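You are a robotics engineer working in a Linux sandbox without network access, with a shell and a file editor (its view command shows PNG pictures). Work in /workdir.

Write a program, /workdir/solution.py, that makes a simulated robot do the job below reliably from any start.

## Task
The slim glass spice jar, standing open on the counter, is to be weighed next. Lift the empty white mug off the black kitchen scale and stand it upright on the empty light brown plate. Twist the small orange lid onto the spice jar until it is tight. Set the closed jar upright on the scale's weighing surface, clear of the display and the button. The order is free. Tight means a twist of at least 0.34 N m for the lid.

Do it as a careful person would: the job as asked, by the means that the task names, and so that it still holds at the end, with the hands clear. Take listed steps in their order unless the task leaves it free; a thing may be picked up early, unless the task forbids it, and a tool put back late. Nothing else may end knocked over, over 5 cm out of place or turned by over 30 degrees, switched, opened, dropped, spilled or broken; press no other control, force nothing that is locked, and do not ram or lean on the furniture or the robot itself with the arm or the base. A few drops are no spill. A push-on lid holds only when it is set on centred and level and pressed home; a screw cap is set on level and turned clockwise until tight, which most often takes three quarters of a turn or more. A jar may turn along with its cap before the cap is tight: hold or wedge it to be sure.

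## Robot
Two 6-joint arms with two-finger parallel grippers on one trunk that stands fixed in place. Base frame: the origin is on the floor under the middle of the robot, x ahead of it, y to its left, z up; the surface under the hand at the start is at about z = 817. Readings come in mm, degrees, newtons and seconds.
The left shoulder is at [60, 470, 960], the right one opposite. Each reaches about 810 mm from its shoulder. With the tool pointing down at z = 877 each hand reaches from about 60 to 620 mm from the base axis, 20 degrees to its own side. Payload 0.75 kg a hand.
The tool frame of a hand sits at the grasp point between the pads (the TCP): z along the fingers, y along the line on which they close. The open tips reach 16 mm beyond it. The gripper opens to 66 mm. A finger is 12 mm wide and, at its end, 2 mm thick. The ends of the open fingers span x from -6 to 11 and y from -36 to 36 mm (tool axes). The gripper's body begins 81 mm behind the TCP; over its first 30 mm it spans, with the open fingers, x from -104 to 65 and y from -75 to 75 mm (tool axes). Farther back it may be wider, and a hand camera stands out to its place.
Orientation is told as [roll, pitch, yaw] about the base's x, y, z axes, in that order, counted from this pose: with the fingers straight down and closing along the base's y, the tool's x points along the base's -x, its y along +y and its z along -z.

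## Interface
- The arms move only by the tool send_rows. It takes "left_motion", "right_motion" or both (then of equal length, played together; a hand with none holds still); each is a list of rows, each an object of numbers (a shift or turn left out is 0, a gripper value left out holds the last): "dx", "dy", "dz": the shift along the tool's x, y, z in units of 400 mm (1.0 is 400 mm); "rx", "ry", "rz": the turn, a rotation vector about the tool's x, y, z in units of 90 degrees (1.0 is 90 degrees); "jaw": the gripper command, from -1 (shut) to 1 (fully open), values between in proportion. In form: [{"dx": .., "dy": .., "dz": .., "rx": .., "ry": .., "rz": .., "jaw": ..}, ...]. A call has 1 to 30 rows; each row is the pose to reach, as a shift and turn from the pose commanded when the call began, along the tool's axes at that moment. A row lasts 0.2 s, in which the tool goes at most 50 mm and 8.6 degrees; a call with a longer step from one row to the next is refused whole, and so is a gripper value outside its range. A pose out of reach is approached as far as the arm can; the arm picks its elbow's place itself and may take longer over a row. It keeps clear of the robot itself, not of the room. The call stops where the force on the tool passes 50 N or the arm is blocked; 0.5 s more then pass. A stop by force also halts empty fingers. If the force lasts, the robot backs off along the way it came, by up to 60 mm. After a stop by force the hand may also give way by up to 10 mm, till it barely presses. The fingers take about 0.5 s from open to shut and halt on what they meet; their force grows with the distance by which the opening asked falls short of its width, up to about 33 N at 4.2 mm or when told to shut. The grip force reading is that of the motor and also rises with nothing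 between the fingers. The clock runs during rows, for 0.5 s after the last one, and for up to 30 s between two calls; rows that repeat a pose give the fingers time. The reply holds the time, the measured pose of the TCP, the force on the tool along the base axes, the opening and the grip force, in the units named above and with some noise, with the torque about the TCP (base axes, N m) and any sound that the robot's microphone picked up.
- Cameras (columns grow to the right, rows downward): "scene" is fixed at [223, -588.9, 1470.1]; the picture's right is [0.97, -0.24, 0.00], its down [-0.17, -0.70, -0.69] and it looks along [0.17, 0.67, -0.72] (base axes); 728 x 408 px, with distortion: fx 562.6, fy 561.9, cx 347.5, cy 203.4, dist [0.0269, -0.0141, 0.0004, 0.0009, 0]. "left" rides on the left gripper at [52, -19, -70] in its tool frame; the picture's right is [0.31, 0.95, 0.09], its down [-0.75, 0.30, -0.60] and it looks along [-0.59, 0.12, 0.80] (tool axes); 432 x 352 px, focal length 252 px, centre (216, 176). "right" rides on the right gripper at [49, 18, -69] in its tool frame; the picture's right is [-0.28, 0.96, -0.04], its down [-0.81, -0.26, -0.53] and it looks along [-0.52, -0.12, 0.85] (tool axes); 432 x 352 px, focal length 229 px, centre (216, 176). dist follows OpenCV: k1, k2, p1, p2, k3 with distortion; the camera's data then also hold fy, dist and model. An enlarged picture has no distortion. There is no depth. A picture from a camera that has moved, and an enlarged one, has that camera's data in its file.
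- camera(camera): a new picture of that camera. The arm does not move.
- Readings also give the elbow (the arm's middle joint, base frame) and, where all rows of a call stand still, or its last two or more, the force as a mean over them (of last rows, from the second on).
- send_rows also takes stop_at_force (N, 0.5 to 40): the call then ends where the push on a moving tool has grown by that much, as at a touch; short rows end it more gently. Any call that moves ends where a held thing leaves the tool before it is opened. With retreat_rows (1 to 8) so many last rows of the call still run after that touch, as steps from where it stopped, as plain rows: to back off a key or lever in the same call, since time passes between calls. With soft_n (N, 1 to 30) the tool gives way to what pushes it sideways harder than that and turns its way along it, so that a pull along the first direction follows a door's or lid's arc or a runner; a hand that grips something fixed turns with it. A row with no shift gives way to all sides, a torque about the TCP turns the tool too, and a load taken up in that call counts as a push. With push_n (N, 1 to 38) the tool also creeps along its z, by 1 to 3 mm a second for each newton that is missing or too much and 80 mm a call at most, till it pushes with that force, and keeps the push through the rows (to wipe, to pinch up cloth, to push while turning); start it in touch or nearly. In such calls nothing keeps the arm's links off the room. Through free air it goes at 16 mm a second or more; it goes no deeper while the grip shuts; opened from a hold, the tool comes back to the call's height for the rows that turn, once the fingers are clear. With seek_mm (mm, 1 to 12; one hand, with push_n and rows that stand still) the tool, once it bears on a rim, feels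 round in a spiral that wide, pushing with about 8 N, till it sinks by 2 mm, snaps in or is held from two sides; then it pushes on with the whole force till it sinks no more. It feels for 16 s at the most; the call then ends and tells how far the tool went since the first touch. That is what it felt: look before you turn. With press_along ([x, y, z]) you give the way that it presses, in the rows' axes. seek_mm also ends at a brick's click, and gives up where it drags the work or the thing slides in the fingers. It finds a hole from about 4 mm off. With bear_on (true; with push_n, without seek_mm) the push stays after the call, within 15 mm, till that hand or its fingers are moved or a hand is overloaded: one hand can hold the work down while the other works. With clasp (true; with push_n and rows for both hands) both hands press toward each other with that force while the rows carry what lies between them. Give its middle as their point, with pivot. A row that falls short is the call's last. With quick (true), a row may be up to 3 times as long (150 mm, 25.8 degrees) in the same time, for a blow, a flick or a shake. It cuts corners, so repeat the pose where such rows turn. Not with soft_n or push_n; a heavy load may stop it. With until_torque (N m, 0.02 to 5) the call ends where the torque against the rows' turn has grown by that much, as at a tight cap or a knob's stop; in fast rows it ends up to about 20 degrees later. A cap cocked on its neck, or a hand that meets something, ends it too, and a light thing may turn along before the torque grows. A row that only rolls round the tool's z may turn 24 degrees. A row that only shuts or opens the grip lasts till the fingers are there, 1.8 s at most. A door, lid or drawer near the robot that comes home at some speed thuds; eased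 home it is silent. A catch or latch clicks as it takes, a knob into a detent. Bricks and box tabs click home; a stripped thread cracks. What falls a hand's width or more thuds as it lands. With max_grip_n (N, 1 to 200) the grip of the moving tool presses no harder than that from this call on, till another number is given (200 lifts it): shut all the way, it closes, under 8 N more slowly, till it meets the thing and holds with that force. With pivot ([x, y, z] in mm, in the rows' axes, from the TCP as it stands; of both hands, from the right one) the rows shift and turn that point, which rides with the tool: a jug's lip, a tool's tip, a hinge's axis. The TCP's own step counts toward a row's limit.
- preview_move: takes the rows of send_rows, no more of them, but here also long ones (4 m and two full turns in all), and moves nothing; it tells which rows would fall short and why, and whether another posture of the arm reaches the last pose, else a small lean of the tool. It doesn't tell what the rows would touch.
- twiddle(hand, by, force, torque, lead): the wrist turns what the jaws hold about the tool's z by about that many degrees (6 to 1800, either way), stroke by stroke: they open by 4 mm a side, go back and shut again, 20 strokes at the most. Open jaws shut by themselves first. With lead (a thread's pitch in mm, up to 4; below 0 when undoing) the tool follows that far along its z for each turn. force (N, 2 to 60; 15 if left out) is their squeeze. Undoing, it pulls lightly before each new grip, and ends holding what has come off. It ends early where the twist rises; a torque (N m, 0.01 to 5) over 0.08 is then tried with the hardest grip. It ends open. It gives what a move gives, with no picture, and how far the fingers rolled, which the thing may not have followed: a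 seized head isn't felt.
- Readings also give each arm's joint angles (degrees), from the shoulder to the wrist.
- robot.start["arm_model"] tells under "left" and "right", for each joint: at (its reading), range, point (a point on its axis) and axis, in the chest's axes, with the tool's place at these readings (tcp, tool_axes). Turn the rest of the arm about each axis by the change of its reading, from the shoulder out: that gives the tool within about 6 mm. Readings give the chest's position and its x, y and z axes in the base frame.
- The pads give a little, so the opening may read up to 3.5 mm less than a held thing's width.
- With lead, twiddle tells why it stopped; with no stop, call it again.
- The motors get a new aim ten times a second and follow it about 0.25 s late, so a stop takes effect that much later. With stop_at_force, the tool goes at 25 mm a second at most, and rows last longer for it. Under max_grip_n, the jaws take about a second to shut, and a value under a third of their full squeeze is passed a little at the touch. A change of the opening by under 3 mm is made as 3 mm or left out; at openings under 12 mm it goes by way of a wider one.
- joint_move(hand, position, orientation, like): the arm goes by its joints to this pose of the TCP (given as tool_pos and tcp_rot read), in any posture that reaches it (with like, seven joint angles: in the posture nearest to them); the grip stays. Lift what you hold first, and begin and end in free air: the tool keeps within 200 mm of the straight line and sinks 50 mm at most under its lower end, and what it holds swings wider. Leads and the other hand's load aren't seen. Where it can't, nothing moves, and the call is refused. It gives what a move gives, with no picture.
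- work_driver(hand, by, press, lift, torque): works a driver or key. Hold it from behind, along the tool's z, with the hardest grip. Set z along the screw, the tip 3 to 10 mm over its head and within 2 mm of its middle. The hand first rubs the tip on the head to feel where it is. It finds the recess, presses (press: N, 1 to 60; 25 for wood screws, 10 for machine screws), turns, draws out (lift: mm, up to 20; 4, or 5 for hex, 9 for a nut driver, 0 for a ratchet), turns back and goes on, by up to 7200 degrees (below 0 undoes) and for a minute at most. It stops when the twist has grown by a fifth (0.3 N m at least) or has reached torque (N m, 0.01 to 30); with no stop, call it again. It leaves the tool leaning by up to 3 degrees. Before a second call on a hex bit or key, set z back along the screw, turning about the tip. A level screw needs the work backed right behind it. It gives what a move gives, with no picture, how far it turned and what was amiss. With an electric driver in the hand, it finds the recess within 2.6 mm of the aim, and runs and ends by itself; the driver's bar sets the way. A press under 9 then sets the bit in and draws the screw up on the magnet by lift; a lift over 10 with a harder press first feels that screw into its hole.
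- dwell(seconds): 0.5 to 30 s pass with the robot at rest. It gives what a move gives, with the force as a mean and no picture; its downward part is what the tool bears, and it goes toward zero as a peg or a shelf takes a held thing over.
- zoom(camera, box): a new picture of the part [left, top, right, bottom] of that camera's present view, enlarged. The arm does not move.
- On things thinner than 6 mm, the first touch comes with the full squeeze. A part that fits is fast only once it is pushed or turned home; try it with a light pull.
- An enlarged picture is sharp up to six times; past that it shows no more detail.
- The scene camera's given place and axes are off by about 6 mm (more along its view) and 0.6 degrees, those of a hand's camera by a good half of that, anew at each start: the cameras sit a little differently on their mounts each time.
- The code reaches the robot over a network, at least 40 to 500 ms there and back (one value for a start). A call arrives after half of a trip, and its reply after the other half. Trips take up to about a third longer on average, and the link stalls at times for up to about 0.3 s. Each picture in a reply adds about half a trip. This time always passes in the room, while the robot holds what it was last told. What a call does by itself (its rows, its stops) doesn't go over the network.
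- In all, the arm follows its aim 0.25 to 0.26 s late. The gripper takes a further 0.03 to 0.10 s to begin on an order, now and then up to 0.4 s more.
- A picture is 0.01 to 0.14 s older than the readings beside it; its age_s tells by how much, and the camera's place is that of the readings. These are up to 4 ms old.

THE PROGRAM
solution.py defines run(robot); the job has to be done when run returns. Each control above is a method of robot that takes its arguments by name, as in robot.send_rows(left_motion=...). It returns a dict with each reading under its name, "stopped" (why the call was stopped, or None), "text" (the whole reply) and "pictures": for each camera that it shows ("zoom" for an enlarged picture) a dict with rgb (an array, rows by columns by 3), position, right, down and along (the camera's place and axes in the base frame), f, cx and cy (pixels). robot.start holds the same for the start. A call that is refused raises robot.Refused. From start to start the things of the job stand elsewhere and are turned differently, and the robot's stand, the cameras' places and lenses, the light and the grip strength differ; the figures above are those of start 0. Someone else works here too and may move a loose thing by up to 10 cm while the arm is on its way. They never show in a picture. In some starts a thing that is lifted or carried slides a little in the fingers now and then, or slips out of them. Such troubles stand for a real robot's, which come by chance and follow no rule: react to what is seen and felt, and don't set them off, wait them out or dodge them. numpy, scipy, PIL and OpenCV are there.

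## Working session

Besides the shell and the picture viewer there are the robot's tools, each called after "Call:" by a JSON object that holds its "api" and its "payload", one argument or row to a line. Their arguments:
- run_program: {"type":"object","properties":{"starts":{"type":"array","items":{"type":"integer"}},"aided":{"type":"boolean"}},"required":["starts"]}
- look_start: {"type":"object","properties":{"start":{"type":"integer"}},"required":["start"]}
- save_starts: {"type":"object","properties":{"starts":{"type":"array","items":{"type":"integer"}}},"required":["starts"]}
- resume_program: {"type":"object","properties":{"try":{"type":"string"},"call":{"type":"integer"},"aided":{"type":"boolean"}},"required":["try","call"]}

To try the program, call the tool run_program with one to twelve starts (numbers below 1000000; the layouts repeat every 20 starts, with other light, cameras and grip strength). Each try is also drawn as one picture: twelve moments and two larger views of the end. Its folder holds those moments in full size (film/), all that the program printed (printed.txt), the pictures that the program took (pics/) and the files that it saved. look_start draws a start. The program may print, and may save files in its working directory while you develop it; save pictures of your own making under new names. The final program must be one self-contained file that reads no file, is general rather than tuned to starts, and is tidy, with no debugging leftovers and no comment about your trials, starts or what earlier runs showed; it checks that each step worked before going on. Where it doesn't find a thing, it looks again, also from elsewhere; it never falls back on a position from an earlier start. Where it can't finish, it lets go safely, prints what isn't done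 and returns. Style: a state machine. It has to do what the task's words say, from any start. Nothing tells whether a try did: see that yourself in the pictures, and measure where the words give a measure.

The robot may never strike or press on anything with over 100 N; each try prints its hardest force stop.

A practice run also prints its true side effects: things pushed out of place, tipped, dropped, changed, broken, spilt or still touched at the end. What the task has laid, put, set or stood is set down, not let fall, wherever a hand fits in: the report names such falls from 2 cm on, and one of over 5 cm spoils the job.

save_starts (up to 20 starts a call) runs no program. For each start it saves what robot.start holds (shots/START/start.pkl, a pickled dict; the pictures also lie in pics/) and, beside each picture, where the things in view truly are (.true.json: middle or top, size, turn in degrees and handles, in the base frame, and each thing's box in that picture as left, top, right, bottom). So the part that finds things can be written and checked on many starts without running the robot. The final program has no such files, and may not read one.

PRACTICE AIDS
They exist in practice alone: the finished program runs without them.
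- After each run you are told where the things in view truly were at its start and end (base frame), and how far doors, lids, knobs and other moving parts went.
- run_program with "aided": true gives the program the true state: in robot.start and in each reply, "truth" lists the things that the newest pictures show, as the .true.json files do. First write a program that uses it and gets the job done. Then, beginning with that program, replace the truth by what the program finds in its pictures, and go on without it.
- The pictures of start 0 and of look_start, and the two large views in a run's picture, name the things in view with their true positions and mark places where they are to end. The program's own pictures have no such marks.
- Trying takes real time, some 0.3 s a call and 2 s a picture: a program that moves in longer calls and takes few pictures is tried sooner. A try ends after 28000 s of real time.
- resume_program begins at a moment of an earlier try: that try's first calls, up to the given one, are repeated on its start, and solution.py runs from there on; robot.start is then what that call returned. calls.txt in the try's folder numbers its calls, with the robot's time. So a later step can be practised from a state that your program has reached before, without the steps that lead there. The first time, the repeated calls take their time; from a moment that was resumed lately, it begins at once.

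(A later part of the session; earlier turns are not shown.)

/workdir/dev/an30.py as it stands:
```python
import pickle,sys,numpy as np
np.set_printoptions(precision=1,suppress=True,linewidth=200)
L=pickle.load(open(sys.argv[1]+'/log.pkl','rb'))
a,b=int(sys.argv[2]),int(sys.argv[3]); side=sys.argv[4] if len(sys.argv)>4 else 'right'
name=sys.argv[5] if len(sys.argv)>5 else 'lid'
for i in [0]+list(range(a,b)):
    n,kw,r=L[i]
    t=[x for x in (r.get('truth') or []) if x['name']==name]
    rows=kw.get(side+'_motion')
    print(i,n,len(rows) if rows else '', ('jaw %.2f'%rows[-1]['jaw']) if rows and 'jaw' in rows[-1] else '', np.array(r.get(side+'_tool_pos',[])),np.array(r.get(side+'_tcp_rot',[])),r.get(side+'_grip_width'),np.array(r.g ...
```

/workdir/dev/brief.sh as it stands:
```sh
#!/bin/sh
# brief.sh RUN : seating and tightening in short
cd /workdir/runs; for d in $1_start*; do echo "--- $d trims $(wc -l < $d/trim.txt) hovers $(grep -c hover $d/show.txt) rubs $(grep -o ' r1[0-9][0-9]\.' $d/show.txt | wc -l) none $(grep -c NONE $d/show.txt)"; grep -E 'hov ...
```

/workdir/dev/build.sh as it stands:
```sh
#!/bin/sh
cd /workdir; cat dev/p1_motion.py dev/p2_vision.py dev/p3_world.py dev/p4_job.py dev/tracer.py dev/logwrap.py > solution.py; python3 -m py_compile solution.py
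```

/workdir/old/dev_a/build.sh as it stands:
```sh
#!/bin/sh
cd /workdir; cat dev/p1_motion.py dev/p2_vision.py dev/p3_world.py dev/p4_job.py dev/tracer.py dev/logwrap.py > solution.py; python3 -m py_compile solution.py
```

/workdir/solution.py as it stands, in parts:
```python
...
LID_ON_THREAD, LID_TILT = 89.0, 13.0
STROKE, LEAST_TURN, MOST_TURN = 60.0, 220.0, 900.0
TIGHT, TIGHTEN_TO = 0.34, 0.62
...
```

Call:
{"api": "run_program", "payload": {
  "starts": [63,52,62,64,66,67],
  "aided": true
}}

```text
start 63: the program ran to its end; ended at 250 s after 195 calls; force stops 0; side effects: none; picture: runs/022_start63/film.png
truly, at the start (base frame, mm): enamel mug middle [442.0, -50.0, 885.0], turned 75.0 degrees; plate top [533.0, 205.0, 836.0], turned -117.0 degrees; spice jar middle [330.0, -174.0, 877.0], turned -164.0 degrees; kitchen scale tare button middle [323.0, -91.0, 846.0], slid to -0.0 (shut 0.0, open 2.0); kitchen scale middle [421.0, -60.0, 836.0], turned -105.0 degrees; lid middle [434.0, -245.0, 836.0], turned 125.0 degrees; enamel mug middle [601.0, -295.0, 867.0], turned 146.0 degrees; plate middle [533.0, 205.0, 839.0], turned -117.0 degrees; enamel mug middle [597.0, -420.0, 867.0], turned -144.0 degrees; teaspoon middle [587.0, -174.0, 834.0], turned 45.0 degrees; toaster browning dial middle [696.0, -171.0, 865.0], turned to 100.0 degrees (shut 0.0, open 250.0); toaster cancel button middle [704.0, -112.0, 865.0], slid to -0.0 (shut 0.0, open 2.0); dish brush middle [306.0, -671.0, 847.0], turned 75.0 degrees
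truly, at the end (base frame, mm): enamel mug middle [541.0, 219.0, 876.0], turned 78.0 degrees; plate top [535.0, 205.0, 836.0], turned -117.0 degrees; spice jar middle [441.0, -65.0, 895.0], turned -166.0 degrees; kitchen scale pan top [438.0, -65.0, 845.0], turned -105.0 degrees; kitchen scale tare button middle [323.0, -91.0, 846.0], slid to -0.0 (shut 0.0, open 2.0); lid middle [441.0, -65.0, 940.0], turned -141.0 degrees; dish brush middle [306.0, -671.0, 847.0], turned 75.0 degrees; plate middle [535.0, 205.0, 839.0], turned -117.0 degrees; kitchen scale middle [421.0, -60.0, 836.0], turned -105.0 degrees; enamel mug middle [601.0, -295.0, 867.0], turned 146.0 degrees; enamel mug middle [597.0, -420.0, 867.0], turned -144.0 degrees; teaspoon middle [587.0, -174.0, 834.0], turned 45.0 degrees
truly, parts that move: kitchen scale tare button slides from 0 (shut) to 2 (open) mm: -0 at the start, -0 to -0 on the way, -0 at the end; toaster browning dial turns from 0 (shut) to 250 (open) degrees: 100 at the start, 100 to 100 on the way, 100 at the end; toaster cancel button slides from 0 (shut) to 2 (open) mm: -0 at the start, -0 to -0 on the way, -0 at the end; toaster lever slides from 0 (shut) to 76 (open) mm: -0 at the start, -0 to -0 on the way, -0 at the end; kettle switch turns from 0 (shut) to 14 (open) degrees: 0 at the start, 0 to 0 on the way, 0 at the end; kettle lid turns from 0 (shut) to 82 (open) degrees: -0 at the start, -0 to -0 on the way, -0 at the end; timer dial turns from 0 (shut) to 355 (open) degrees: 0 at the start, 0 to 0 on the way, 0 at the end; utensil drawer slides from 0 (shut) to 380 (open) mm: 0 at the start, 0 to 0 on the way, 0 at the end
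The job is done.

start 52: the program ran to its end; ended at 239 s after 195 calls; force stops 0; side effects: none; picture: runs/022_start52/film.png
truly, at the start (base frame, mm): enamel mug middle [419.0, 74.0, 874.0], turned 98.0 degrees; plate top [359.0, 332.0, 825.0], turned -132.0 degrees; spice jar middle [405.0, -68.0, 866.0], turned -30.0 degrees; kitchen scale pan top [422.0, 59.0, 834.0], turned -82.0 degrees; plate middle [359.0, 332.0, 828.0], turned -132.0 degrees; kitchen scale middle [404.0, 56.0, 825.0], turned -82.0 degrees; kitchen scale tare button middle [326.0, -10.0, 836.0], slid to -0.0 (shut 0.0, open 2.0); lid middle [520.0, -89.0, 825.0], turned 152.0 degrees; teaspoon middle [583.0, -2.0, 824.0], turned 106.0 degrees; enamel mug middle [635.0, -145.0, 856.0], turned 157.0 degrees; enamel mug middle [655.0, -269.0, 856.0], turned -133.0 degrees; measuring jug middle [553.0, 569.0, 889.0], turned -18.0 degrees; toaster browning dial middle [706.0, -6.0, 854.0], turned to 100.0 degrees (shut 0.0, open 250.0); timer dial middle [744.0, 366.0, 864.0], turned to 0.0 degrees (shut 0.0, open 355.0)
truly, at the end (base frame, mm): enamel mug middle [356.0, 345.0, 865.0], turned 101.0 degrees; spice jar middle [422.0, 60.0, 884.0], turned -30.0 degrees; kitchen scale pan top [422.0, 59.0, 834.0], turned -82.0 degrees; plate middle [360.0, 332.0, 828.0], turned -132.0 degrees; lid middle [422.0, 60.0, 929.0], turned -18.0 degrees; dish brush middle [410.0, -619.0, 836.0], turned 91.0 degrees; kitchen scale middle [404.0, 56.0, 825.0], turned -82.0 degrees; kitchen scale tare button middle [326.0, -10.0, 836.0], slid to -0.0 (shut 0.0, open 2.0); measuring jug middle [553.0, 569.0, 889.0], turned -18.0 degrees
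truly, parts that move: kitchen scale tare button slides from 0 (shut) to 2 (open) mm: -0 at the start, -0 to -0 on the way, -0 at the end; toaster browning dial turns from 0 (shut) to 250 (open) degrees: 100 at the start, 100 to 100 on the way, 100 at the end; timer dial turns from 0 (shut) to 355 (open) degrees: 0 at the start, 0 to 0 on the way, 0 at the end; kettle switch turns from 0 (shut) to 14 (open) degrees: 0 at the start, 0 to 0 on the way, 0 at the end; utensil drawer slides from 0 (shut) to 380 (open) mm: 0 at the start, 0 to 0 on the way, 0 at the end; kettle lid turns from 0 (shut) to 82 (open) degrees: -0 at the start, -0 to -0 on the way, -0 at the end; toaster cancel button slides from 0 (shut) to 2 (open) mm: -0 at the start, -0 to -0 on the way, -0 at the end; toaster lever slides from 0 (shut) to 76 (open) mm: -0 at the start, -0 to -0 on the way, -0 at the end
The job is done.

start 62: the program ran to its end; ended at 269 s after 217 calls; force stops 0; side effects: none; picture: runs/022_start62/film.png
truly, at the start (base frame, mm): enamel mug middle [431.0, 98.0, 883.0], turned 100.0 degrees; plate top [450.0, 285.0, 833.0], turned -108.0 degrees; spice jar middle [333.0, -99.0, 875.0], turned 40.0 degrees; kitchen scale middle [415.0, 80.0, 834.0], turned -80.0 degrees; lid middle [423.0, -79.0, 834.0], turned 126.0 degrees; kitchen scale tare button middle [340.0, 11.0, 844.0], slid to -0.0 (shut 0.0, open 2.0); plate middle [450.0, 285.0, 836.0], turned -108.0 degrees; teaspoon middle [572.0, -43.0, 832.0], turned 46.0 degrees; enamel mug middle [634.0, -139.0, 865.0], turned 157.0 degrees; enamel mug middle [654.0, -262.0, 865.0], turned -133.0 degrees; toaster cancel button middle [701.0, 61.0, 863.0], slid to -0.0 (shut 0.0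, open 2.0); toaster browning dial middle [705.0, 1.0, 863.0], turned to 100.0 degrees (shut 0.0, open 250.0); utensil drawer middle [531.0, -81.0, 641.0], slid to 0.0 (shut 0.0, open 380.0)
truly, at the end (base frame, mm): enamel mug middle [443.0, 296.0, 873.0], turned 101.0 degrees; plate top [450.0, 285.0, 833.0], turned -108.0 degrees; spice jar middle [435.0, 80.0, 893.0], turned 40.0 degrees; kitchen scale pan top [433.0, 83.0, 843.0], turned -80.0 degrees; plate middle [450.0, 285.0, 836.0], turned -108.0 degrees; dish brush middle [421.0, -558.0, 844.0], turned 108.0 degrees; lid middle [435.0, 80.0, 937.0], turned -140.0 degrees; kitchen scale middle [415.0, 80.0, 834.0], turned -80.0 degrees; kitchen scale tare button middle [340.0, 11.0, 844.0], slid to -0.0 (shut 0.0, open 2.0); enamel mug middle [654.0, -262.0, 865.0], turned -133.0 degrees
truly, parts that move: kitchen scale tare button slides from 0 (shut) to 2 (open) mm: -0 at the start, -0 to -0 on the way, -0 at the end; toaster cancel button slides from 0 (shut) to 2 (open) mm: -0 at the start, -0 to -0 on the way, -0 at the end; toaster browning dial turns from 0 (shut) to 250 (open) degrees: 100 at the start, 100 to 100 on the way, 100 at the end; utensil drawer slides from 0 (shut) to 380 (open) mm: 0 at the start, 0 to 0 on the way, 0 at the end; kettle switch turns from 0 (shut) to 14 (open) degrees: 0 at the start, 0 to 0 on the way, 0 at the end; timer dial turns from 0 (shut) to 355 (open) degrees: 0 at the start, 0 to 0 on the way, 0 at the end; toaster lever slides from 0 (shut) to 76 (open) mm: -0 at the start, -0 to -0 on the way, -0 at the end
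The job is done.

start 64: the program ran to its end; ended at 268 s after 210 calls; force stops 0; side effects: none; picture: runs/022_start64/film.png
truly, at the start (base frame, mm): enamel mug middle [427.0, 40.0, 869.0], turned 83.0 degrees; plate top [443.0, 279.0, 820.0], turned 176.0 degrees; spice jar middle [308.0, -101.0, 861.0], turned 17.0 degrees; kitchen scale pan top [425.0, 25.0, 829.0], turned -97.0 degrees; kitchen scale tare button middle [315.0, -16.0, 830.0], slid to -0.0 (shut 0.0, open 2.0); lid middle [409.0, -105.0, 820.0], turned 53.0 degrees; kitchen scale middle [407.0, 27.0, 820.0], turned -97.0 degrees; plate middle [443.0, 279.0, 823.0], turned 176.0 degrees; teaspoon middle [584.0, -66.0, 818.0], turned 145.0 degrees; enamel mug middle [577.0, -217.0, 851.0], turned 146.0 degrees
truly, at the end (base frame, mm): enamel mug middle [449.0, 290.0, 860.0], turned 80.0 degrees; plate top [443.0, 279.0, 820.0], turned 176.0 degrees; spice jar middle [425.0, 26.0, 879.0], turned 10.0 degrees; kitchen scale pan top [425.0, 25.0, 829.0], turned -97.0 degrees; plate middle [443.0, 279.0, 823.0], turned 176.0 degrees; dish brush middle [273.0, -610.0, 830.0], turned 93.0 degrees; lid middle [425.0, 26.0, 923.0], turned -103.0 degrees; enamel mug middle [574.0, -342.0, 851.0], turned -144.0 degrees; kitchen scale tare button middle [315.0, -16.0, 830.0], slid to -0.0 (shut 0.0, open 2.0); kitchen scale middle [407.0, 27.0, 820.0], turned -97.0 degrees; enamel mug middle [577.0, -217.0, 851.0], turned 146.0 degrees
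truly, parts that move: kitchen scale tare button slides from 0 (shut) to 2 (open) mm: -0 at the start, -0 to -0 on the way, -0 at the end; toaster browning dial turns from 0 (shut) to 250 (open) degrees: 100 at the start, 100 to 100 on the way, 100 at the end; toaster cancel button slides from 0 (shut) to 2 (open) mm: -0 at the start, -0 to -0 on the way, -0 at the end; toaster lever slides from 0 (shut) to 76 (open) mm: -0 at the start, -0 to -0 on the way, -0 at the end; kettle switch turns from 0 (shut) to 14 (open) degrees: 0 at the start, 0 to 0 on the way, 0 at the end; utensil drawer slides from 0 (shut) to 380 (open) mm: 0 at the start, 0 to 0 on the way, 0 at the end; timer dial turns from 0 (shut) to 355 (open) degrees: 0 at the start, 0 to 0 on the way, 0 at the end
The job is done.

start 66: the program ran to its end; ended at 280 s after 223 calls; force stops 0; side effects: none; picture: runs/022_start66/film.png
truly, at the start (base frame, mm): enamel mug middle [442.0, 88.0, 880.0], turned 91.0 degrees; plate top [491.0, 293.0, 831.0], turned 144.0 degrees; spice jar middle [355.0, -80.0, 872.0], turned -92.0 degrees; kitchen scale tare button middle [339.0, 17.0, 841.0], slid to -0.0 (shut 0.0, open 2.0); kitchen scale middle [425.0, 73.0, 831.0], turned -89.0 degrees; plate middle [491.0, 293.0, 834.0], turned 144.0 degrees; lid middle [530.0, -108.0, 831.0], turned 113.0 degrees; teaspoon middle [633.0, -6.0, 829.0], turned 57.0 degrees; enamel mug middle [637.0, -153.0, 862.0], turned 156.0 degrees
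truly, at the end (base frame, mm): enamel mug middle [494.0, 307.0, 871.0], turned 92.0 degrees; spice jar middle [445.0, 72.0, 890.0], turned -109.0 degrees; kitchen scale pan top [443.0, 73.0, 840.0], turned -89.0 degrees; plate middle [491.0, 293.0, 834.0], turned 144.0 degrees; lid middle [445.0, 72.0, 935.0], turned -109.0 degrees; dish brush middle [398.0, -629.0, 842.0], turned 94.0 degrees; kitchen scale middle [425.0, 73.0, 831.0], turned -89.0 degrees; kitchen scale tare button middle [339.0, 17.0, 841.0], slid to -0.0 (shut 0.0, open 2.0); measuring jug middle [505.0, 614.0, 895.0], turned -39.0 degrees; enamel mug middle [656.0, -276.0, 862.0], turned -134.0 degrees
truly, parts that move: kitchen scale tare button slides from 0 (shut) to 2 (open) mm: -0 at the start, -0 to -0 on the way, -0 at the end; toaster browning dial turns from 0 (shut) to 250 (open) degrees: 100 at the start, 100 to 100 on the way, 100 at the end; toaster cancel button slides from 0 (shut) to 2 (open) mm: -0 at the start, -0 to -0 on the way, -0 at the end; utensil drawer slides from 0 (shut) to 380 (open) mm: 0 at the start, 0 to 0 on the way, 0 at the end; kettle switch turns from 0 (shut) to 14 (open) degrees: 0 at the start, 0 to 0 on the way, 0 at the end; timer dial turns from 0 (shut) to 355 (open) degrees: 0 at the start, 0 to 0 on the way, 0 at the end; toaster lever slides from 0 (shut) to 76 (open) mm: -0 at the start, -0 to -0 on the way, -0 at the end; right hob knob turns from 0 (shut) to 175 (open) degrees: 0 at the start, 0 to 0 on the way, 0 at the end
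The job is done.

start 67: the program ran to its end; ended at 293 s after 209 calls; force stops 0; side effects: none; picture: runs/022_start67/film.png
truly, at the start (base frame, mm): enamel mug middle [462.0, -6.0, 868.0], turned 83.0 degrees; plate top [432.0, 222.0, 819.0], turned -25.0 degrees; spice jar middle [361.0, -141.0, 860.0], turned 149.0 degrees; kitchen scale tare button middle [351.0, -63.0, 829.0], slid to -0.0 (shut 0.0, open 2.0); kitchen scale middle [443.0, -18.0, 819.0], turned -97.0 degrees; plate middle [432.0, 222.0, 822.0], turned -25.0 degrees; lid middle [461.0, -182.0, 819.0], turned 107.0 degrees; teaspoon middle [601.0, -98.0, 817.0], turned 101.0 degrees; enamel mug middle [644.0, -233.0, 850.0], turned 152.0 degrees; toaster cancel button middle [730.0, -41.0, 848.0], slid to -0.0 (shut 0.0, open 2.0); enamel mug middle [653.0, -358.0, 850.0], turned -138.0 degrees; toaster browning dial middle [728.0, -101.0, 848.0], turned to 100.0 degrees (shut 0.0, open 250.0)
truly, at the end (base frame, mm): enamel mug middle [435.0, 234.0, 859.0], turned 83.0 degrees; spice jar middle [459.0, -22.0, 878.0], turned 146.0 degrees; kitchen scale pan top [460.0, -21.0, 828.0], turned -97.0 degrees; plate middle [432.0, 222.0, 822.0], turned -25.0 degrees; kitchen scale tare button middle [351.0, -63.0, 829.0], slid to -0.0 (shut 0.0, open 2.0); dish brush middle [389.0, -647.0, 830.0], turned 93.0 degrees; lid middle [459.0, -22.0, 922.0], turned -179.0 degrees; kitchen scale middle [443.0, -18.0, 819.0], turned -97.0 degrees; enamel mug middle [653.0, -358.0, 850.0], turned -138.0 degrees; enamel mug middle [644.0, -233.0, 850.0], turned 152.0 degrees
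truly, parts that move: kitchen scale tare button slides from 0 (shut) to 2 (open) mm: -0 at the start, -0 to -0 on the way, -0 at the end; toaster cancel button slides from 0 (shut) to 2 (open) mm: -0 at the start, -0 to -0 on the way, -0 at the end; toaster browning dial turns from 0 (shut) to 250 (open) degrees: 100 at the start, 100 to 100 on the way, 100 at the end; toaster lever slides from 0 (shut) to 76 (open) mm: -0 at the start, -0 to -0 on the way, -0 at the end; utensil drawer slides from 0 (shut) to 380 (open) mm: 0 at the start, 0 to 0 on the way, 0 at the end; kettle switch turns from 0 (shut) to 14 (open) degrees: 0 at the start, 0 to 0 on the way, 0 at the end; timer dial turns from 0 (shut) to 355 (open) degrees: 0 at the start, 0 to 0 on the way, 0 at the end
The job is done.
```

```bash
cd /workdir && sh dev/brief.sh 022; for s in 63 52 62 64 66 67; do grep -A1 'hover' runs/022_start$s/show.txt | grep lower | cut -c1-200; done; grep -E 'stroke|tight' runs/022_start67/show.txt | cut -c1-200
```

```text
--- 022_start52 trims 37 hovers 1 rubs 0 none 0
90 hover Rz 143.4 [ 18. -40. 123.] tilt 0 0 rel 63 jyaw -30 jz 0
97 seated Rz 108.5 [ 0. 0. 89.] tilt 1 0 rel 63 jyaw -30 jz 0
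162 tight turned 292 w 42.0 37.6 Rz 104.3 3 1 6 6 5 6 2 4 6 4 6 4 6 79 [ 0. 0. 86.] tilt 0 0 rel 348 jyaw -30 jz 0
--- 022_start62 trims 43 hovers 1 rubs 0 none 0
92 hover Rz 144.0 [ -5. -44. 122.] tilt 1 0 rel 270 jyaw 40 jz 0
101 seated Rz 109.8 [-1. 2. 89.] tilt 2 2 rel 270 jyaw 40 jz -1
177 tight turned 277 w 41.1 37.4 Rz 106.0 26 19 25 31 22 32 34 29 26 32 27 35 46 75 [-1. 0. 85.] tilt 0 0 rel 181 jyaw 40 jz 0
--- 022_start63 trims 39 hovers 1 rubs 0 none 0
93 hover Rz 145.9 [ -3. -46. 124.] tilt 0 0 rel 66 jyaw -164 jz 0
103 seated Rz 110.9 [-1. 1. 88.] tilt 2 2 rel 64 jyaw -166 jz 0
161 tight turned 297 w 41.2 37.7 Rz 107.8 7 6 5 11 7 8 4 7 11 5 2 10 63 84 [ 0. 1. 85.] tilt 1 1 rel 335 jyaw -166 jz 0
--- 022_start64 trims 37 hovers 1 rubs 0 none 0
90 hover Rz 144.2 [ -5. -45. 124.] tilt 0 0 rel 203 jyaw 17 jz 0
97 seated Rz 108.8 [ 0. 1. 88.] tilt 1 1 rel 202 jyaw 16 jz 0
170 tight turned 286 w 40.8 38.1 Rz 105.1 27 22 29 22 28 19 26 29 42 32 55 54 72 85 [ 0. 0. 85.] tilt 0 0 rel 113 jyaw 10 jz 0
--- 022_start66 trims 45 hovers 1 rubs 0 none 0
88 hover Rz 144.6 [ -4. -44. 123.] tilt 0 0 rel 89 jyaw -92 jz 0
97 seated Rz 110.0 [-2. 1. 88.] tilt 2 2 rel 89 jyaw -92 jz 0
182 tight turned 295 w 40.9 37.8 Rz 105.1 60 49 55 52 46 20 26 24 37 45 52 66 66 72 [ 0. 0. 86.] tilt 0 0 rel 0 jyaw -109 jz 0
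--- 022_start67 trims 42 hovers 1 rubs 0 none 0
93 hover Rz 146.8 [ -8. -47. 127.] tilt 0 0 rel 57 jyaw 149 jz 0
102 seated Rz 108.0 [ 0. 0. 88.] tilt 0 0 rel 55 jyaw 149 jz 0
171 tight turned 286 w 42.2 37.7 Rz 106.5 16 15 16 23 11 24 35 69 64 61 59 42 70 74 [ 0. 0. 85.] tilt 0 0 rel 326 jyaw 147 jz 0
103   lower 1.3606711675705583 h108(5,-5,102;13,0) h100(6,-4,93;13,0) h99(4,-3,93;13,0) h91(-1,2,88;3,3) 1.3/12 1.4/14
97   lower -0.42144952269188707 h109(5,-6,102;13,0) h100(5,-6,94;14,0) h93(1,-2,88;13,0) h89(0,0,88;0,0) -0.6/6 -0.4/17
101   lower 0.7589571382478653 h108(6,-2,101;13,0) h98(4,-3,92;13,0) h92(2,0,86;13,0) h90(-2,2,89;2,2) 0.7/18 0.8/9
97   lower 0.37076646520608847 h108(5,-5,101;13,0) h99(6,-4,92;14,0) h99(5,-2,92;14,0) h89(-1,1,88;1,1) 0.3/17 0.4/14
97   lower 0.17445875238217923 h109(5,-4,103;14,0) h99(4,-3,92;14,0) h97(1,-1,91;13,0) h89(-2,1,88;2,2) 0.3/17 0.2/20
102   lower -0.3202629464178699 h109(4,-4,102;14,0) h99(5,-5,92;14,0) h97(4,-3,89;17,0) h90(0,1,88;5,1) 1.0/12 -0.2/4 -0.3/18 -0.3/8
108 stroke turned 60 w 42.2 37.4 Rz 107.7 7 10 5 -2 1 lid-jar [ 0.  1. 88.] tilt 1 1 rel 115 jyaw 149 jz 0
119 stroke turned 120 w 42.2 38.1 Rz 108.7 5 9 6 10 3 lid-jar [ 0.  0. 87.] tilt 0 0 rel 174 jyaw 149 jz 0
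130 stroke turned 180 w 42.2 37.7 Rz 107.8 5 3 -0 5 -1 lid-jar [ 0.  0. 86.] tilt 0 0 rel 234 jyaw 149 jz 0
143 stroke turned 240 w 42.2 37.4 Rz 106.5 10 3 5 3 -0 5 -1 9 6 2 8 7 7 0 lid-jar [ 0.  0. 86.] tilt 0 0 rel 293 jyaw 149 jz 0
164 stroke turned 280 w 42.2 37.4 Rz 106.5 8 11 16 15 16 23 11 24 35 69 64 61 59 42 lid-jar [ 0.  0. 85.] tilt 0 0 rel 325 jyaw 149 jz 0
171 tight turned 286 w 42.2 37.7 Rz 106.5 16 15 16 23 11 24 35 69 64 61 59 42 70 74 lid-jar [ 0.  0. 85.] tilt 0 0 rel 326 jyaw 147 jz 0
```

```bash
cd /workdir && cat > dev/an31.py <<'E'
import pickle,sys,glob,re
for d in sorted(glob.glob('runs/%s_start*'%sys.argv[1])):
    try: L=pickle.load(open(d+'/log.pkl','rb'))
    except Exception: continue
    for i,(n,kw,r) in enumerate(L):
        ks=[k for k in r if 'sound' in k or 'hear' in k]
        if any(r[k] for k in ks) or r.get('stopped'): print(d,i,n,[r[k] for k in ks],r.get('stopped'))
E
python3 dev/an31.py '02[0-2]' | head -20; python3 dev/an31.py '01[7-9]' | head; sh dev/build.sh; sed -i 's/^STROKE, LEAST_TURN, MOST_TURN = 60.0, 220.0/STROKE, LEAST_TURN, MOST_TURN = 60.0, 400.0/' solution.py; grep -n '^STROKE' solution.py
```

```text
runs/020_start78 33 send_rows ['click'] None
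runs/021_start52 144 send_rows ['thud'] None
904:STROKE, LEAST_TURN, MOST_TURN = 60.0, 400.0, 900.0
```

Call:
{"api": "run_program", "payload": {
  "starts": [69,70],
  "aided": true
}}

```text
start 69: the program ran to its end; ended at 444 s after 332 calls; force stops 0; side effects: none; picture: runs/023_start69/film.png
truly, at the start (base frame, mm): enamel mug middle [444.0, 27.0, 880.0], turned 84.0 degrees; plate top [373.0, 296.0, 831.0], turned 170.0 degrees; spice jar middle [392.0, -138.0, 872.0], turned -1.0 degrees; kitchen scale tare button middle [334.0, -33.0, 841.0], slid to -0.0 (shut 0.0, open 2.0); kitchen scale middle [425.0, 14.0, 831.0], turned -96.0 degrees; lid middle [543.0, -134.0, 831.0], turned 52.0 degrees; plate middle [373.0, 296.0, 834.0], turned 170.0 degrees; teaspoon middle [637.0, -61.0, 829.0], turned 151.0 degrees; enamel mug middle [645.0, -236.0, 862.0], turned 153.0 degrees
truly, at the end (base frame, mm): enamel mug middle [378.0, 308.0, 871.0], turned 83.0 degrees; spice jar middle [444.0, 12.0, 890.0], turned -4.0 degrees; kitchen scale pan top [443.0, 12.0, 840.0], turned -96.0 degrees; plate middle [373.0, 296.0, 834.0], turned 170.0 degrees; measuring jug middle [550.0, 508.0, 895.0], turned -37.0 degrees; kitchen scale tare button middle [334.0, -33.0, 841.0], slid to -0.0 (shut 0.0, open 2.0); lid middle [444.0, 12.0, 935.0], turned 106.0 degrees; dish brush middle [409.0, -660.0, 842.0], turned 94.0 degrees; kitchen scale middle [425.0, 14.0, 831.0], turned -96.0 degrees; enamel mug middle [656.0, -360.0, 862.0], turned -137.0 degrees
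truly, parts that move: kitchen scale tare button slides from 0 (shut) to 2 (open) mm: -0 at the start, -0 to -0 on the way, -0 at the end; toaster browning dial turns from 0 (shut) to 250 (open) degrees: 100 at the start, 100 to 100 on the way, 100 at the end; toaster cancel button slides from 0 (shut) to 2 (open) mm: -0 at the start, -0 to -0 on the way, -0 at the end; utensil drawer slides from 0 (shut) to 380 (open) mm: 0 at the start, 0 to 0 on the way, 0 at the end; toaster lever slides from 0 (shut) to 76 (open) mm: -0 at the start, -0 to -0 on the way, -0 at the end; kettle switch turns from 0 (shut) to 14 (open) degrees: 0 at the start, 0 to 0 on the way, 0 at the end; timer dial turns from 0 (shut) to 355 (open) degrees: 0 at the start, 0 to 0 on the way, 0 at the end
The job is done.

start 70: the program ran to its end; ended at 440 s after 307 calls; force stops 0; side effects: none; picture: runs/023_start70/film.png
truly, at the start (base frame, mm): enamel mug middle [451.0, 85.0, 878.0], turned 87.0 degrees; plate top [408.0, 315.0, 829.0], turned -149.0 degrees; spice jar middle [341.0, -67.0, 870.0], turned -127.0 degrees; kitchen scale tare button middle [343.0, 20.0, 839.0], slid to -0.0 (shut 0.0, open 2.0); kitchen scale middle [432.0, 70.0, 829.0], turned -93.0 degrees; plate middle [408.0, 315.0, 832.0], turned -149.0 degrees; lid middle [521.0, -152.0, 829.0], turned 55.0 degrees; teaspoon middle [600.0, 39.0, 827.0], turned 117.0 degrees; enamel mug middle [639.0, -156.0, 860.0], turned 154.0 degrees
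truly, at the end (base frame, mm): enamel mug middle [411.0, 327.0, 869.0], turned 83.0 degrees; spice jar middle [453.0, 69.0, 888.0], turned -131.0 degrees; kitchen scale pan top [450.0, 70.0, 838.0], turned -93.0 degrees; plate middle [408.0, 315.0, 832.0], turned -149.0 degrees; lid middle [453.0, 69.0, 933.0], turned 170.0 degrees; dish brush middle [395.0, -605.0, 840.0], turned 98.0 degrees; kitchen scale middle [432.0, 70.0, 829.0], turned -93.0 degrees; kitchen scale tare button middle [343.0, 20.0, 839.0], slid to -0.0 (shut 0.0, open 2.0); measuring jug middle [595.0, 556.0, 893.0], turned -134.0 degrees; enamel mug middle [653.0, -281.0, 860.0], turned -136.0 degrees
truly, parts that move: kitchen scale tare button slides from 0 (shut) to 2 (open) mm: -0 at the start, -0 to -0 on the way, -0 at the end; toaster browning dial turns from 0 (shut) to 250 (open) degrees: 100 at the start, 100 to 100 on the way, 100 at the end; toaster cancel button slides from 0 (shut) to 2 (open) mm: -0 at the start, -0 to -0 on the way, -0 at the end; kettle switch turns from 0 (shut) to 14 (open) degrees: 0 at the start, 0 to 0 on the way, 0 at the end; utensil drawer slides from 0 (shut) to 380 (open) mm: 0 at the start, 0 to 0 on the way, 0 at the end; timer dial turns from 0 (shut) to 355 (open) degrees: 0 at the start, 0 to 0 on the way, 0 at the end; toaster lever slides from 0 (shut) to 76 (open) mm: -0 at the start, -0 to -0 on the way, -0 at the end; right hob knob turns from 0 (shut) to 175 (open) degrees: 0 at the start, 0 to 0 on the way, 0 at the end
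The job is done.
```

```bash
cd /workdir && sh dev/build.sh; for s in 69 70; do grep -E 'seated|stroke|tight|back_off' runs/023_start$s/show.txt | sed 's/lid-jar//; s/  */ /g' | cut -c1-170; done; python3 dev/an31.py 023; python3 dev/an30.py runs/020_start78 28 36 left 'enamel mug'; grep -n -m12 -E 'look left|grip' runs/020_start78/show.txt
```

```text
106 seated turned 0 w 41.2 38.0 Rz 110.0 [ 0. 0. 89.] tilt 1 1 rel 306 jyaw -2 jz 0
112 stroke turned 60 w 41.2 38.0 Rz 109.3 3 8 6 6 5 [ 0. 1. 88.] tilt 1 1 rel 6 jyaw -2 jz 0
123 stroke turned 120 w 41.2 38.0 Rz 108.0 9 8 9 4 6 [ 0. 0. 88.] tilt 0 0 rel 64 jyaw -3 jz 0
135 stroke turned 180 w 41.2 37.3 Rz 106.4 9 9 6 -1 6 [ 0. 0. 87.] tilt 0 0 rel 124 jyaw -3 jz 0
147 stroke turned 240 w 41.2 37.8 Rz 106.4 8 9 4 6 9 9 6 -1 6 10 11 4 9 6 [-1. 0. 86.] tilt 0 0 rel 183 jyaw -3 jz 0
162 stroke turned 277 w 41.0 38.2 Rz 109.4 9 9 6 -1 6 10 11 4 9 6 10 7 59 84 [ 0. 0. 86.] tilt 0 0 rel 216 jyaw -4 jz 0
168 stroke turned 281 w 41.0 37.4 Rz 105.8 9 6 -1 6 10 11 4 9 6 10 7 59 84 90 [ 0. 0. 86.] tilt 0 0 rel 216 jyaw -4 jz 0
225 == back_off_lid t304 m[-5.8 2.9 -1.7] j[-2.6 0.3 -1.2]
235 stroke turned 41 w 40.9 38.5 Rz 109.9 6 9 8 7 7 [ 0. 1. 88.] tilt 5 0 rel 338 jyaw -4 jz 0
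245 stroke turned 101 w 40.9 38.0 Rz 111.0 7 4 4 8 2 [ 0. 0. 88.] tilt 0 0 rel 39 jyaw -4 jz 0
255 stroke turned 161 w 40.9 37.3 Rz 109.1 4 7 8 7 3 [ 0. -1. 87.] tilt 0 0 rel 99 jyaw -4 jz 0
265 stroke turned 221 w 40.9 38.0 Rz 109.3 4 8 6 0 5 [ 0. 0. 87.] tilt 1 0 rel 158 jyaw -4 jz 0
283 stroke turned 281 w 40.9 38.0 Rz 106.4 7 8 7 3 4 8 6 0 5 12 10 9 1 1 [ 0. -1. 86.] tilt 0 0 rel 218 jyaw -4 jz 0
291 stroke turned 317 w 40.9 37.3 Rz 107.4 3 4 8 6 0 5 12 10 9 1 1 9 11 73 [ 0. -1. 86.] tilt 1 1 rel 251 jyaw -4 jz 0
297 tight turned 321 w 40.9 37.6 Rz 107.4 4 8 6 0 5 12 10 9 1 1 9 11 73 82 [ 0. 0. 86.] tilt 0 0 rel 251 jyaw -4 jz 0
97 seated turned 0 w 42.1 37.1 Rz 109.4 [ 0. 1. 89.] tilt 1 1 rel 160 jyaw -128 jz 0
103 stroke turned 60 w 42.1 37.1 Rz 108.9 2 4 2 8 5 [ 0. 1. 88.] tilt 1 1 rel 221 jyaw -127 jz 0
114 stroke turned 120 w 42.1 37.8 Rz 107.3 1 3 3 6 -1 [ 0. 0. 87.] tilt 0 0 rel 279 jyaw -128 jz 0
124 stroke turned 180 w 42.1 37.9 Rz 108.0 4 2 -0 1 -3 [ 0. 0. 87.] tilt 0 0 rel 339 jyaw -128 jz 0
134 stroke turned 240 w 42.1 37.3 Rz 107.0 3 3 6 -1 4 2 -0 1 -3 6 7 2 2 7 [ 0. 0. 86.] tilt 0 0 rel 39 jyaw -128 jz 0
142 stroke turned 276 w 42.1 37.8 Rz 107.3 -1 4 2 -0 1 -3 6 7 2 2 7 7 7 74 [ 0. 0. 86.] tilt 0 0 rel 72 jyaw -128 jz 0
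148 stroke turned 280 w 42.1 38.1 Rz 106.3 4 2 -0 1 -3 6 7 2 2 7 7 7 74 76 [ 0. 0. 86.] tilt 0 0 rel 71 jyaw -129 jz 0
203 == back_off_lid t299 m[-4.8 5.9 -1.3] j[-5.2 1. -0.8]
213 stroke turned 40 w 41.9 37.4 Rz 109.0 0 5 5 5 5 [ 0. 0. 88.] tilt 1 1 rel 195 jyaw -129 jz 0
223 stroke turned 100 w 41.9 37.9 Rz 107.7 5 4 6 3 3 [-1. 0. 88.] tilt 0 0 rel 254 jyaw -129 jz 0
233 stroke turned 160 w 41.9 37.8 Rz 107.6 6 -0 -1 8 5 [ 0. 0. 87.] tilt 0 0 rel 314 jyaw -129 jz 0
243 stroke turned 220 w 41.9 37.3 Rz 106.8 3 3 1 3 5 [ 0. 0. 86.] tilt 0 0 rel 13 jyaw -130 jz 0
254 stroke turned 269 w 41.9 37.9 Rz 105.9 -0 -1 8 5 3 3 1 3 5 5 5 4 50 68 [-1. 0. 86.] tilt 1 0 rel 59 jyaw -130 jz 0
261 tight turned 273 w 41.9 37.4 Rz 106.8 -1 8 5 3 3 1 3 5 5 5 4 50 68 73 [ 0. 0. 86.] tilt 1 1 rel 59 jyaw -131 jz 0
0 start   [ 342.5   91.4 1019.6] [0.7 0.5 0. ] 65.9 [ 0.4  1.2 -0.1] [([471.0, 19.0, 873.0], 0), ([664.0, -242.0, 855.0], 0)]
28 send_rows 4  [368.3 -32.2 948. ] [  1.2 -14.  -56.7] 65.9 [-14.9  25.7  -5.6] [([405.0, -9.0, 873.0], 0), ([664.0, -242.0, 855.0], 0), ([661.0, -367.0, 855.0], 0)]
29 camera   [] [] None [] [([405.0, -9.0, 873.0], 0), ([664.0, -242.0, 855.0], 0), ([661.0, -367.0, 855.0], 0)]
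30 send_rows 3 jaw -0.09 [366.5 -34.6 943.9] [  0.7 -14.3 -56.7] 30.0 [ 4.5 -5.7  8.4] [([405.0, -9.0, 873.0], 0), ([664.0, -242.0, 855.0], 0), ([661.0, -367.0, 855.0], 0)]
31 send_rows 7  [373. -45. 890.] [  0.8 -13.9 -57. ] 30.0 [-15.1  22.9  -1.9] [([405.0, -9.0, 873.0], 0), ([664.0, -242.0, 855.0], 0), ([661.0, -367.0, 855.0], 0)]
32 send_rows 2  [373.3 -45.9 890.3] [  0.8 -14.  -57. ] 30.0 [-13.7  24.1  -1.6] [([405.0, -9.0, 873.0], 0), ([664.0, -242.0, 855.0], 0), ([661.0, -367.0, 855.0], 0)]
33 send_rows 1 jaw -1.00 [374.4 -47.  890.8] [  0.8 -14.5 -57. ] 4.0 [-12.9  21.4  -1.1] [([403.0, -10.0, 873.0], 1), ([664.0, -242.0, 855.0], 0), ([661.0, -367.0, 855.0], 0)]
34 send_rows 5  [374.4 -46.1 908.3] [  0.9 -14.2 -57. ] 4.0 [ -1.3   2.6 -10.7] [([402.0, -9.0, 891.0], 0), ([664.0, -242.0, 855.0], 0), ([661.0, -367.0, 855.0], 0)]
35 camera   [] [] None [] [([402.0, -9.0, 891.0], 0), ([664.0, -242.0, 855.0], 0), ([661.0, -367.0, 855.0], 0)]
8:16   look left scale58 jar47
9:18   look left plate78
10:20   look left mug71 plate71 scale53 lid65
12:22   look left mug70
13:24   look left mug55
14:27   look left mug50 scale66 jar44
15:29   look left mug70 jar49
16:33   grip left 4.0 32.2
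32:71   look left mug74 plate65
35:76   look left scale62 jar43
36:78   look left scale54 jar40
37:80   look left jar53
```

```bash
cd /workdir && cat > dev/an32.py <<'E'
import pickle,sys,glob,numpy as np
for d in sorted(glob.glob('runs/%s_start*'%sys.argv[1])):
    try: L=pickle.load(open(d+'/log.pkl','rb'))
    except Exception: continue
    last={}
    for i,(n,kw,r) in enumerate(L):
        if 'left_tool_pos' in r: H=[np.array(r[s+'_tool_pos']) for s in('left','right')]; W=[r[s+'_grip_width'] for s in('left','right')]
        for t in r.get('truth') or []:
            if 'centre' not in t or t['name'] not in('enamel mug','spice jar','lid','plate','kitchen scale'): continue
            c=np.array(t['centre'])
            if t['name']=='enamel mug' and c[0]>555 and c[1]<-100: continue
            k=t['name']
            if k in last and np.linalg.norm(c-last[k][0])>15 and min(W)>60 and last[k][1]>60 and i-last[k][2]<4: print(d,i,k,last[k][0],c,t['tilt'])
            last[k]=(c,min(W),i)
E
python3 dev/an32.py '0[12]*' | head -40
```

```text
runs/013_start29 18 enamel mug [444.  27. 880.] [383.  15. 880.] 0
runs/013_start35 18 enamel mug [478.  -5. 887.] [442. -10. 887.] 0
runs/013_start35 19 enamel mug [442. -10. 887.] [410. -15. 887.] 0
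runs/015_start29 21 enamel mug [444.  27. 880.] [388.  21. 880.] 0
runs/015_start32 22 enamel mug [419.  74. 874.] [377.  41. 874.] 0
runs/015_start34 20 enamel mug [408. -35. 887.] [354. -24. 887.] 0
runs/016_start23 20 enamel mug [441. -50. 885.] [413. -61. 885.] 0
runs/016_start32 22 enamel mug [419.  74. 874.] [362.  54. 874.] 0
runs/017_start41 21 enamel mug [431.  58. 871.] [418.  30. 871.] 0
runs/018_start43 20 enamel mug [442. -50. 885.] [401. -60. 885.] 0
runs/018_start49 21 enamel mug [444.  27. 880.] [409.   4. 880.] 0
runs/019_start56 23 enamel mug [448.  -2. 878.] [398. -23. 878.] 0
runs/020_start56 23 enamel mug [448.  -2. 878.] [370. -10. 878.] 0
runs/020_start65 24 enamel mug [442.  47. 869.] [373.  47. 869.] 0
runs/020_start78 23 enamel mug [471.  19. 873.] [405.  -9. 873.] 0
runs/021_start52 23 enamel mug [419.  74. 874.] [360.  36. 874.] 0
```

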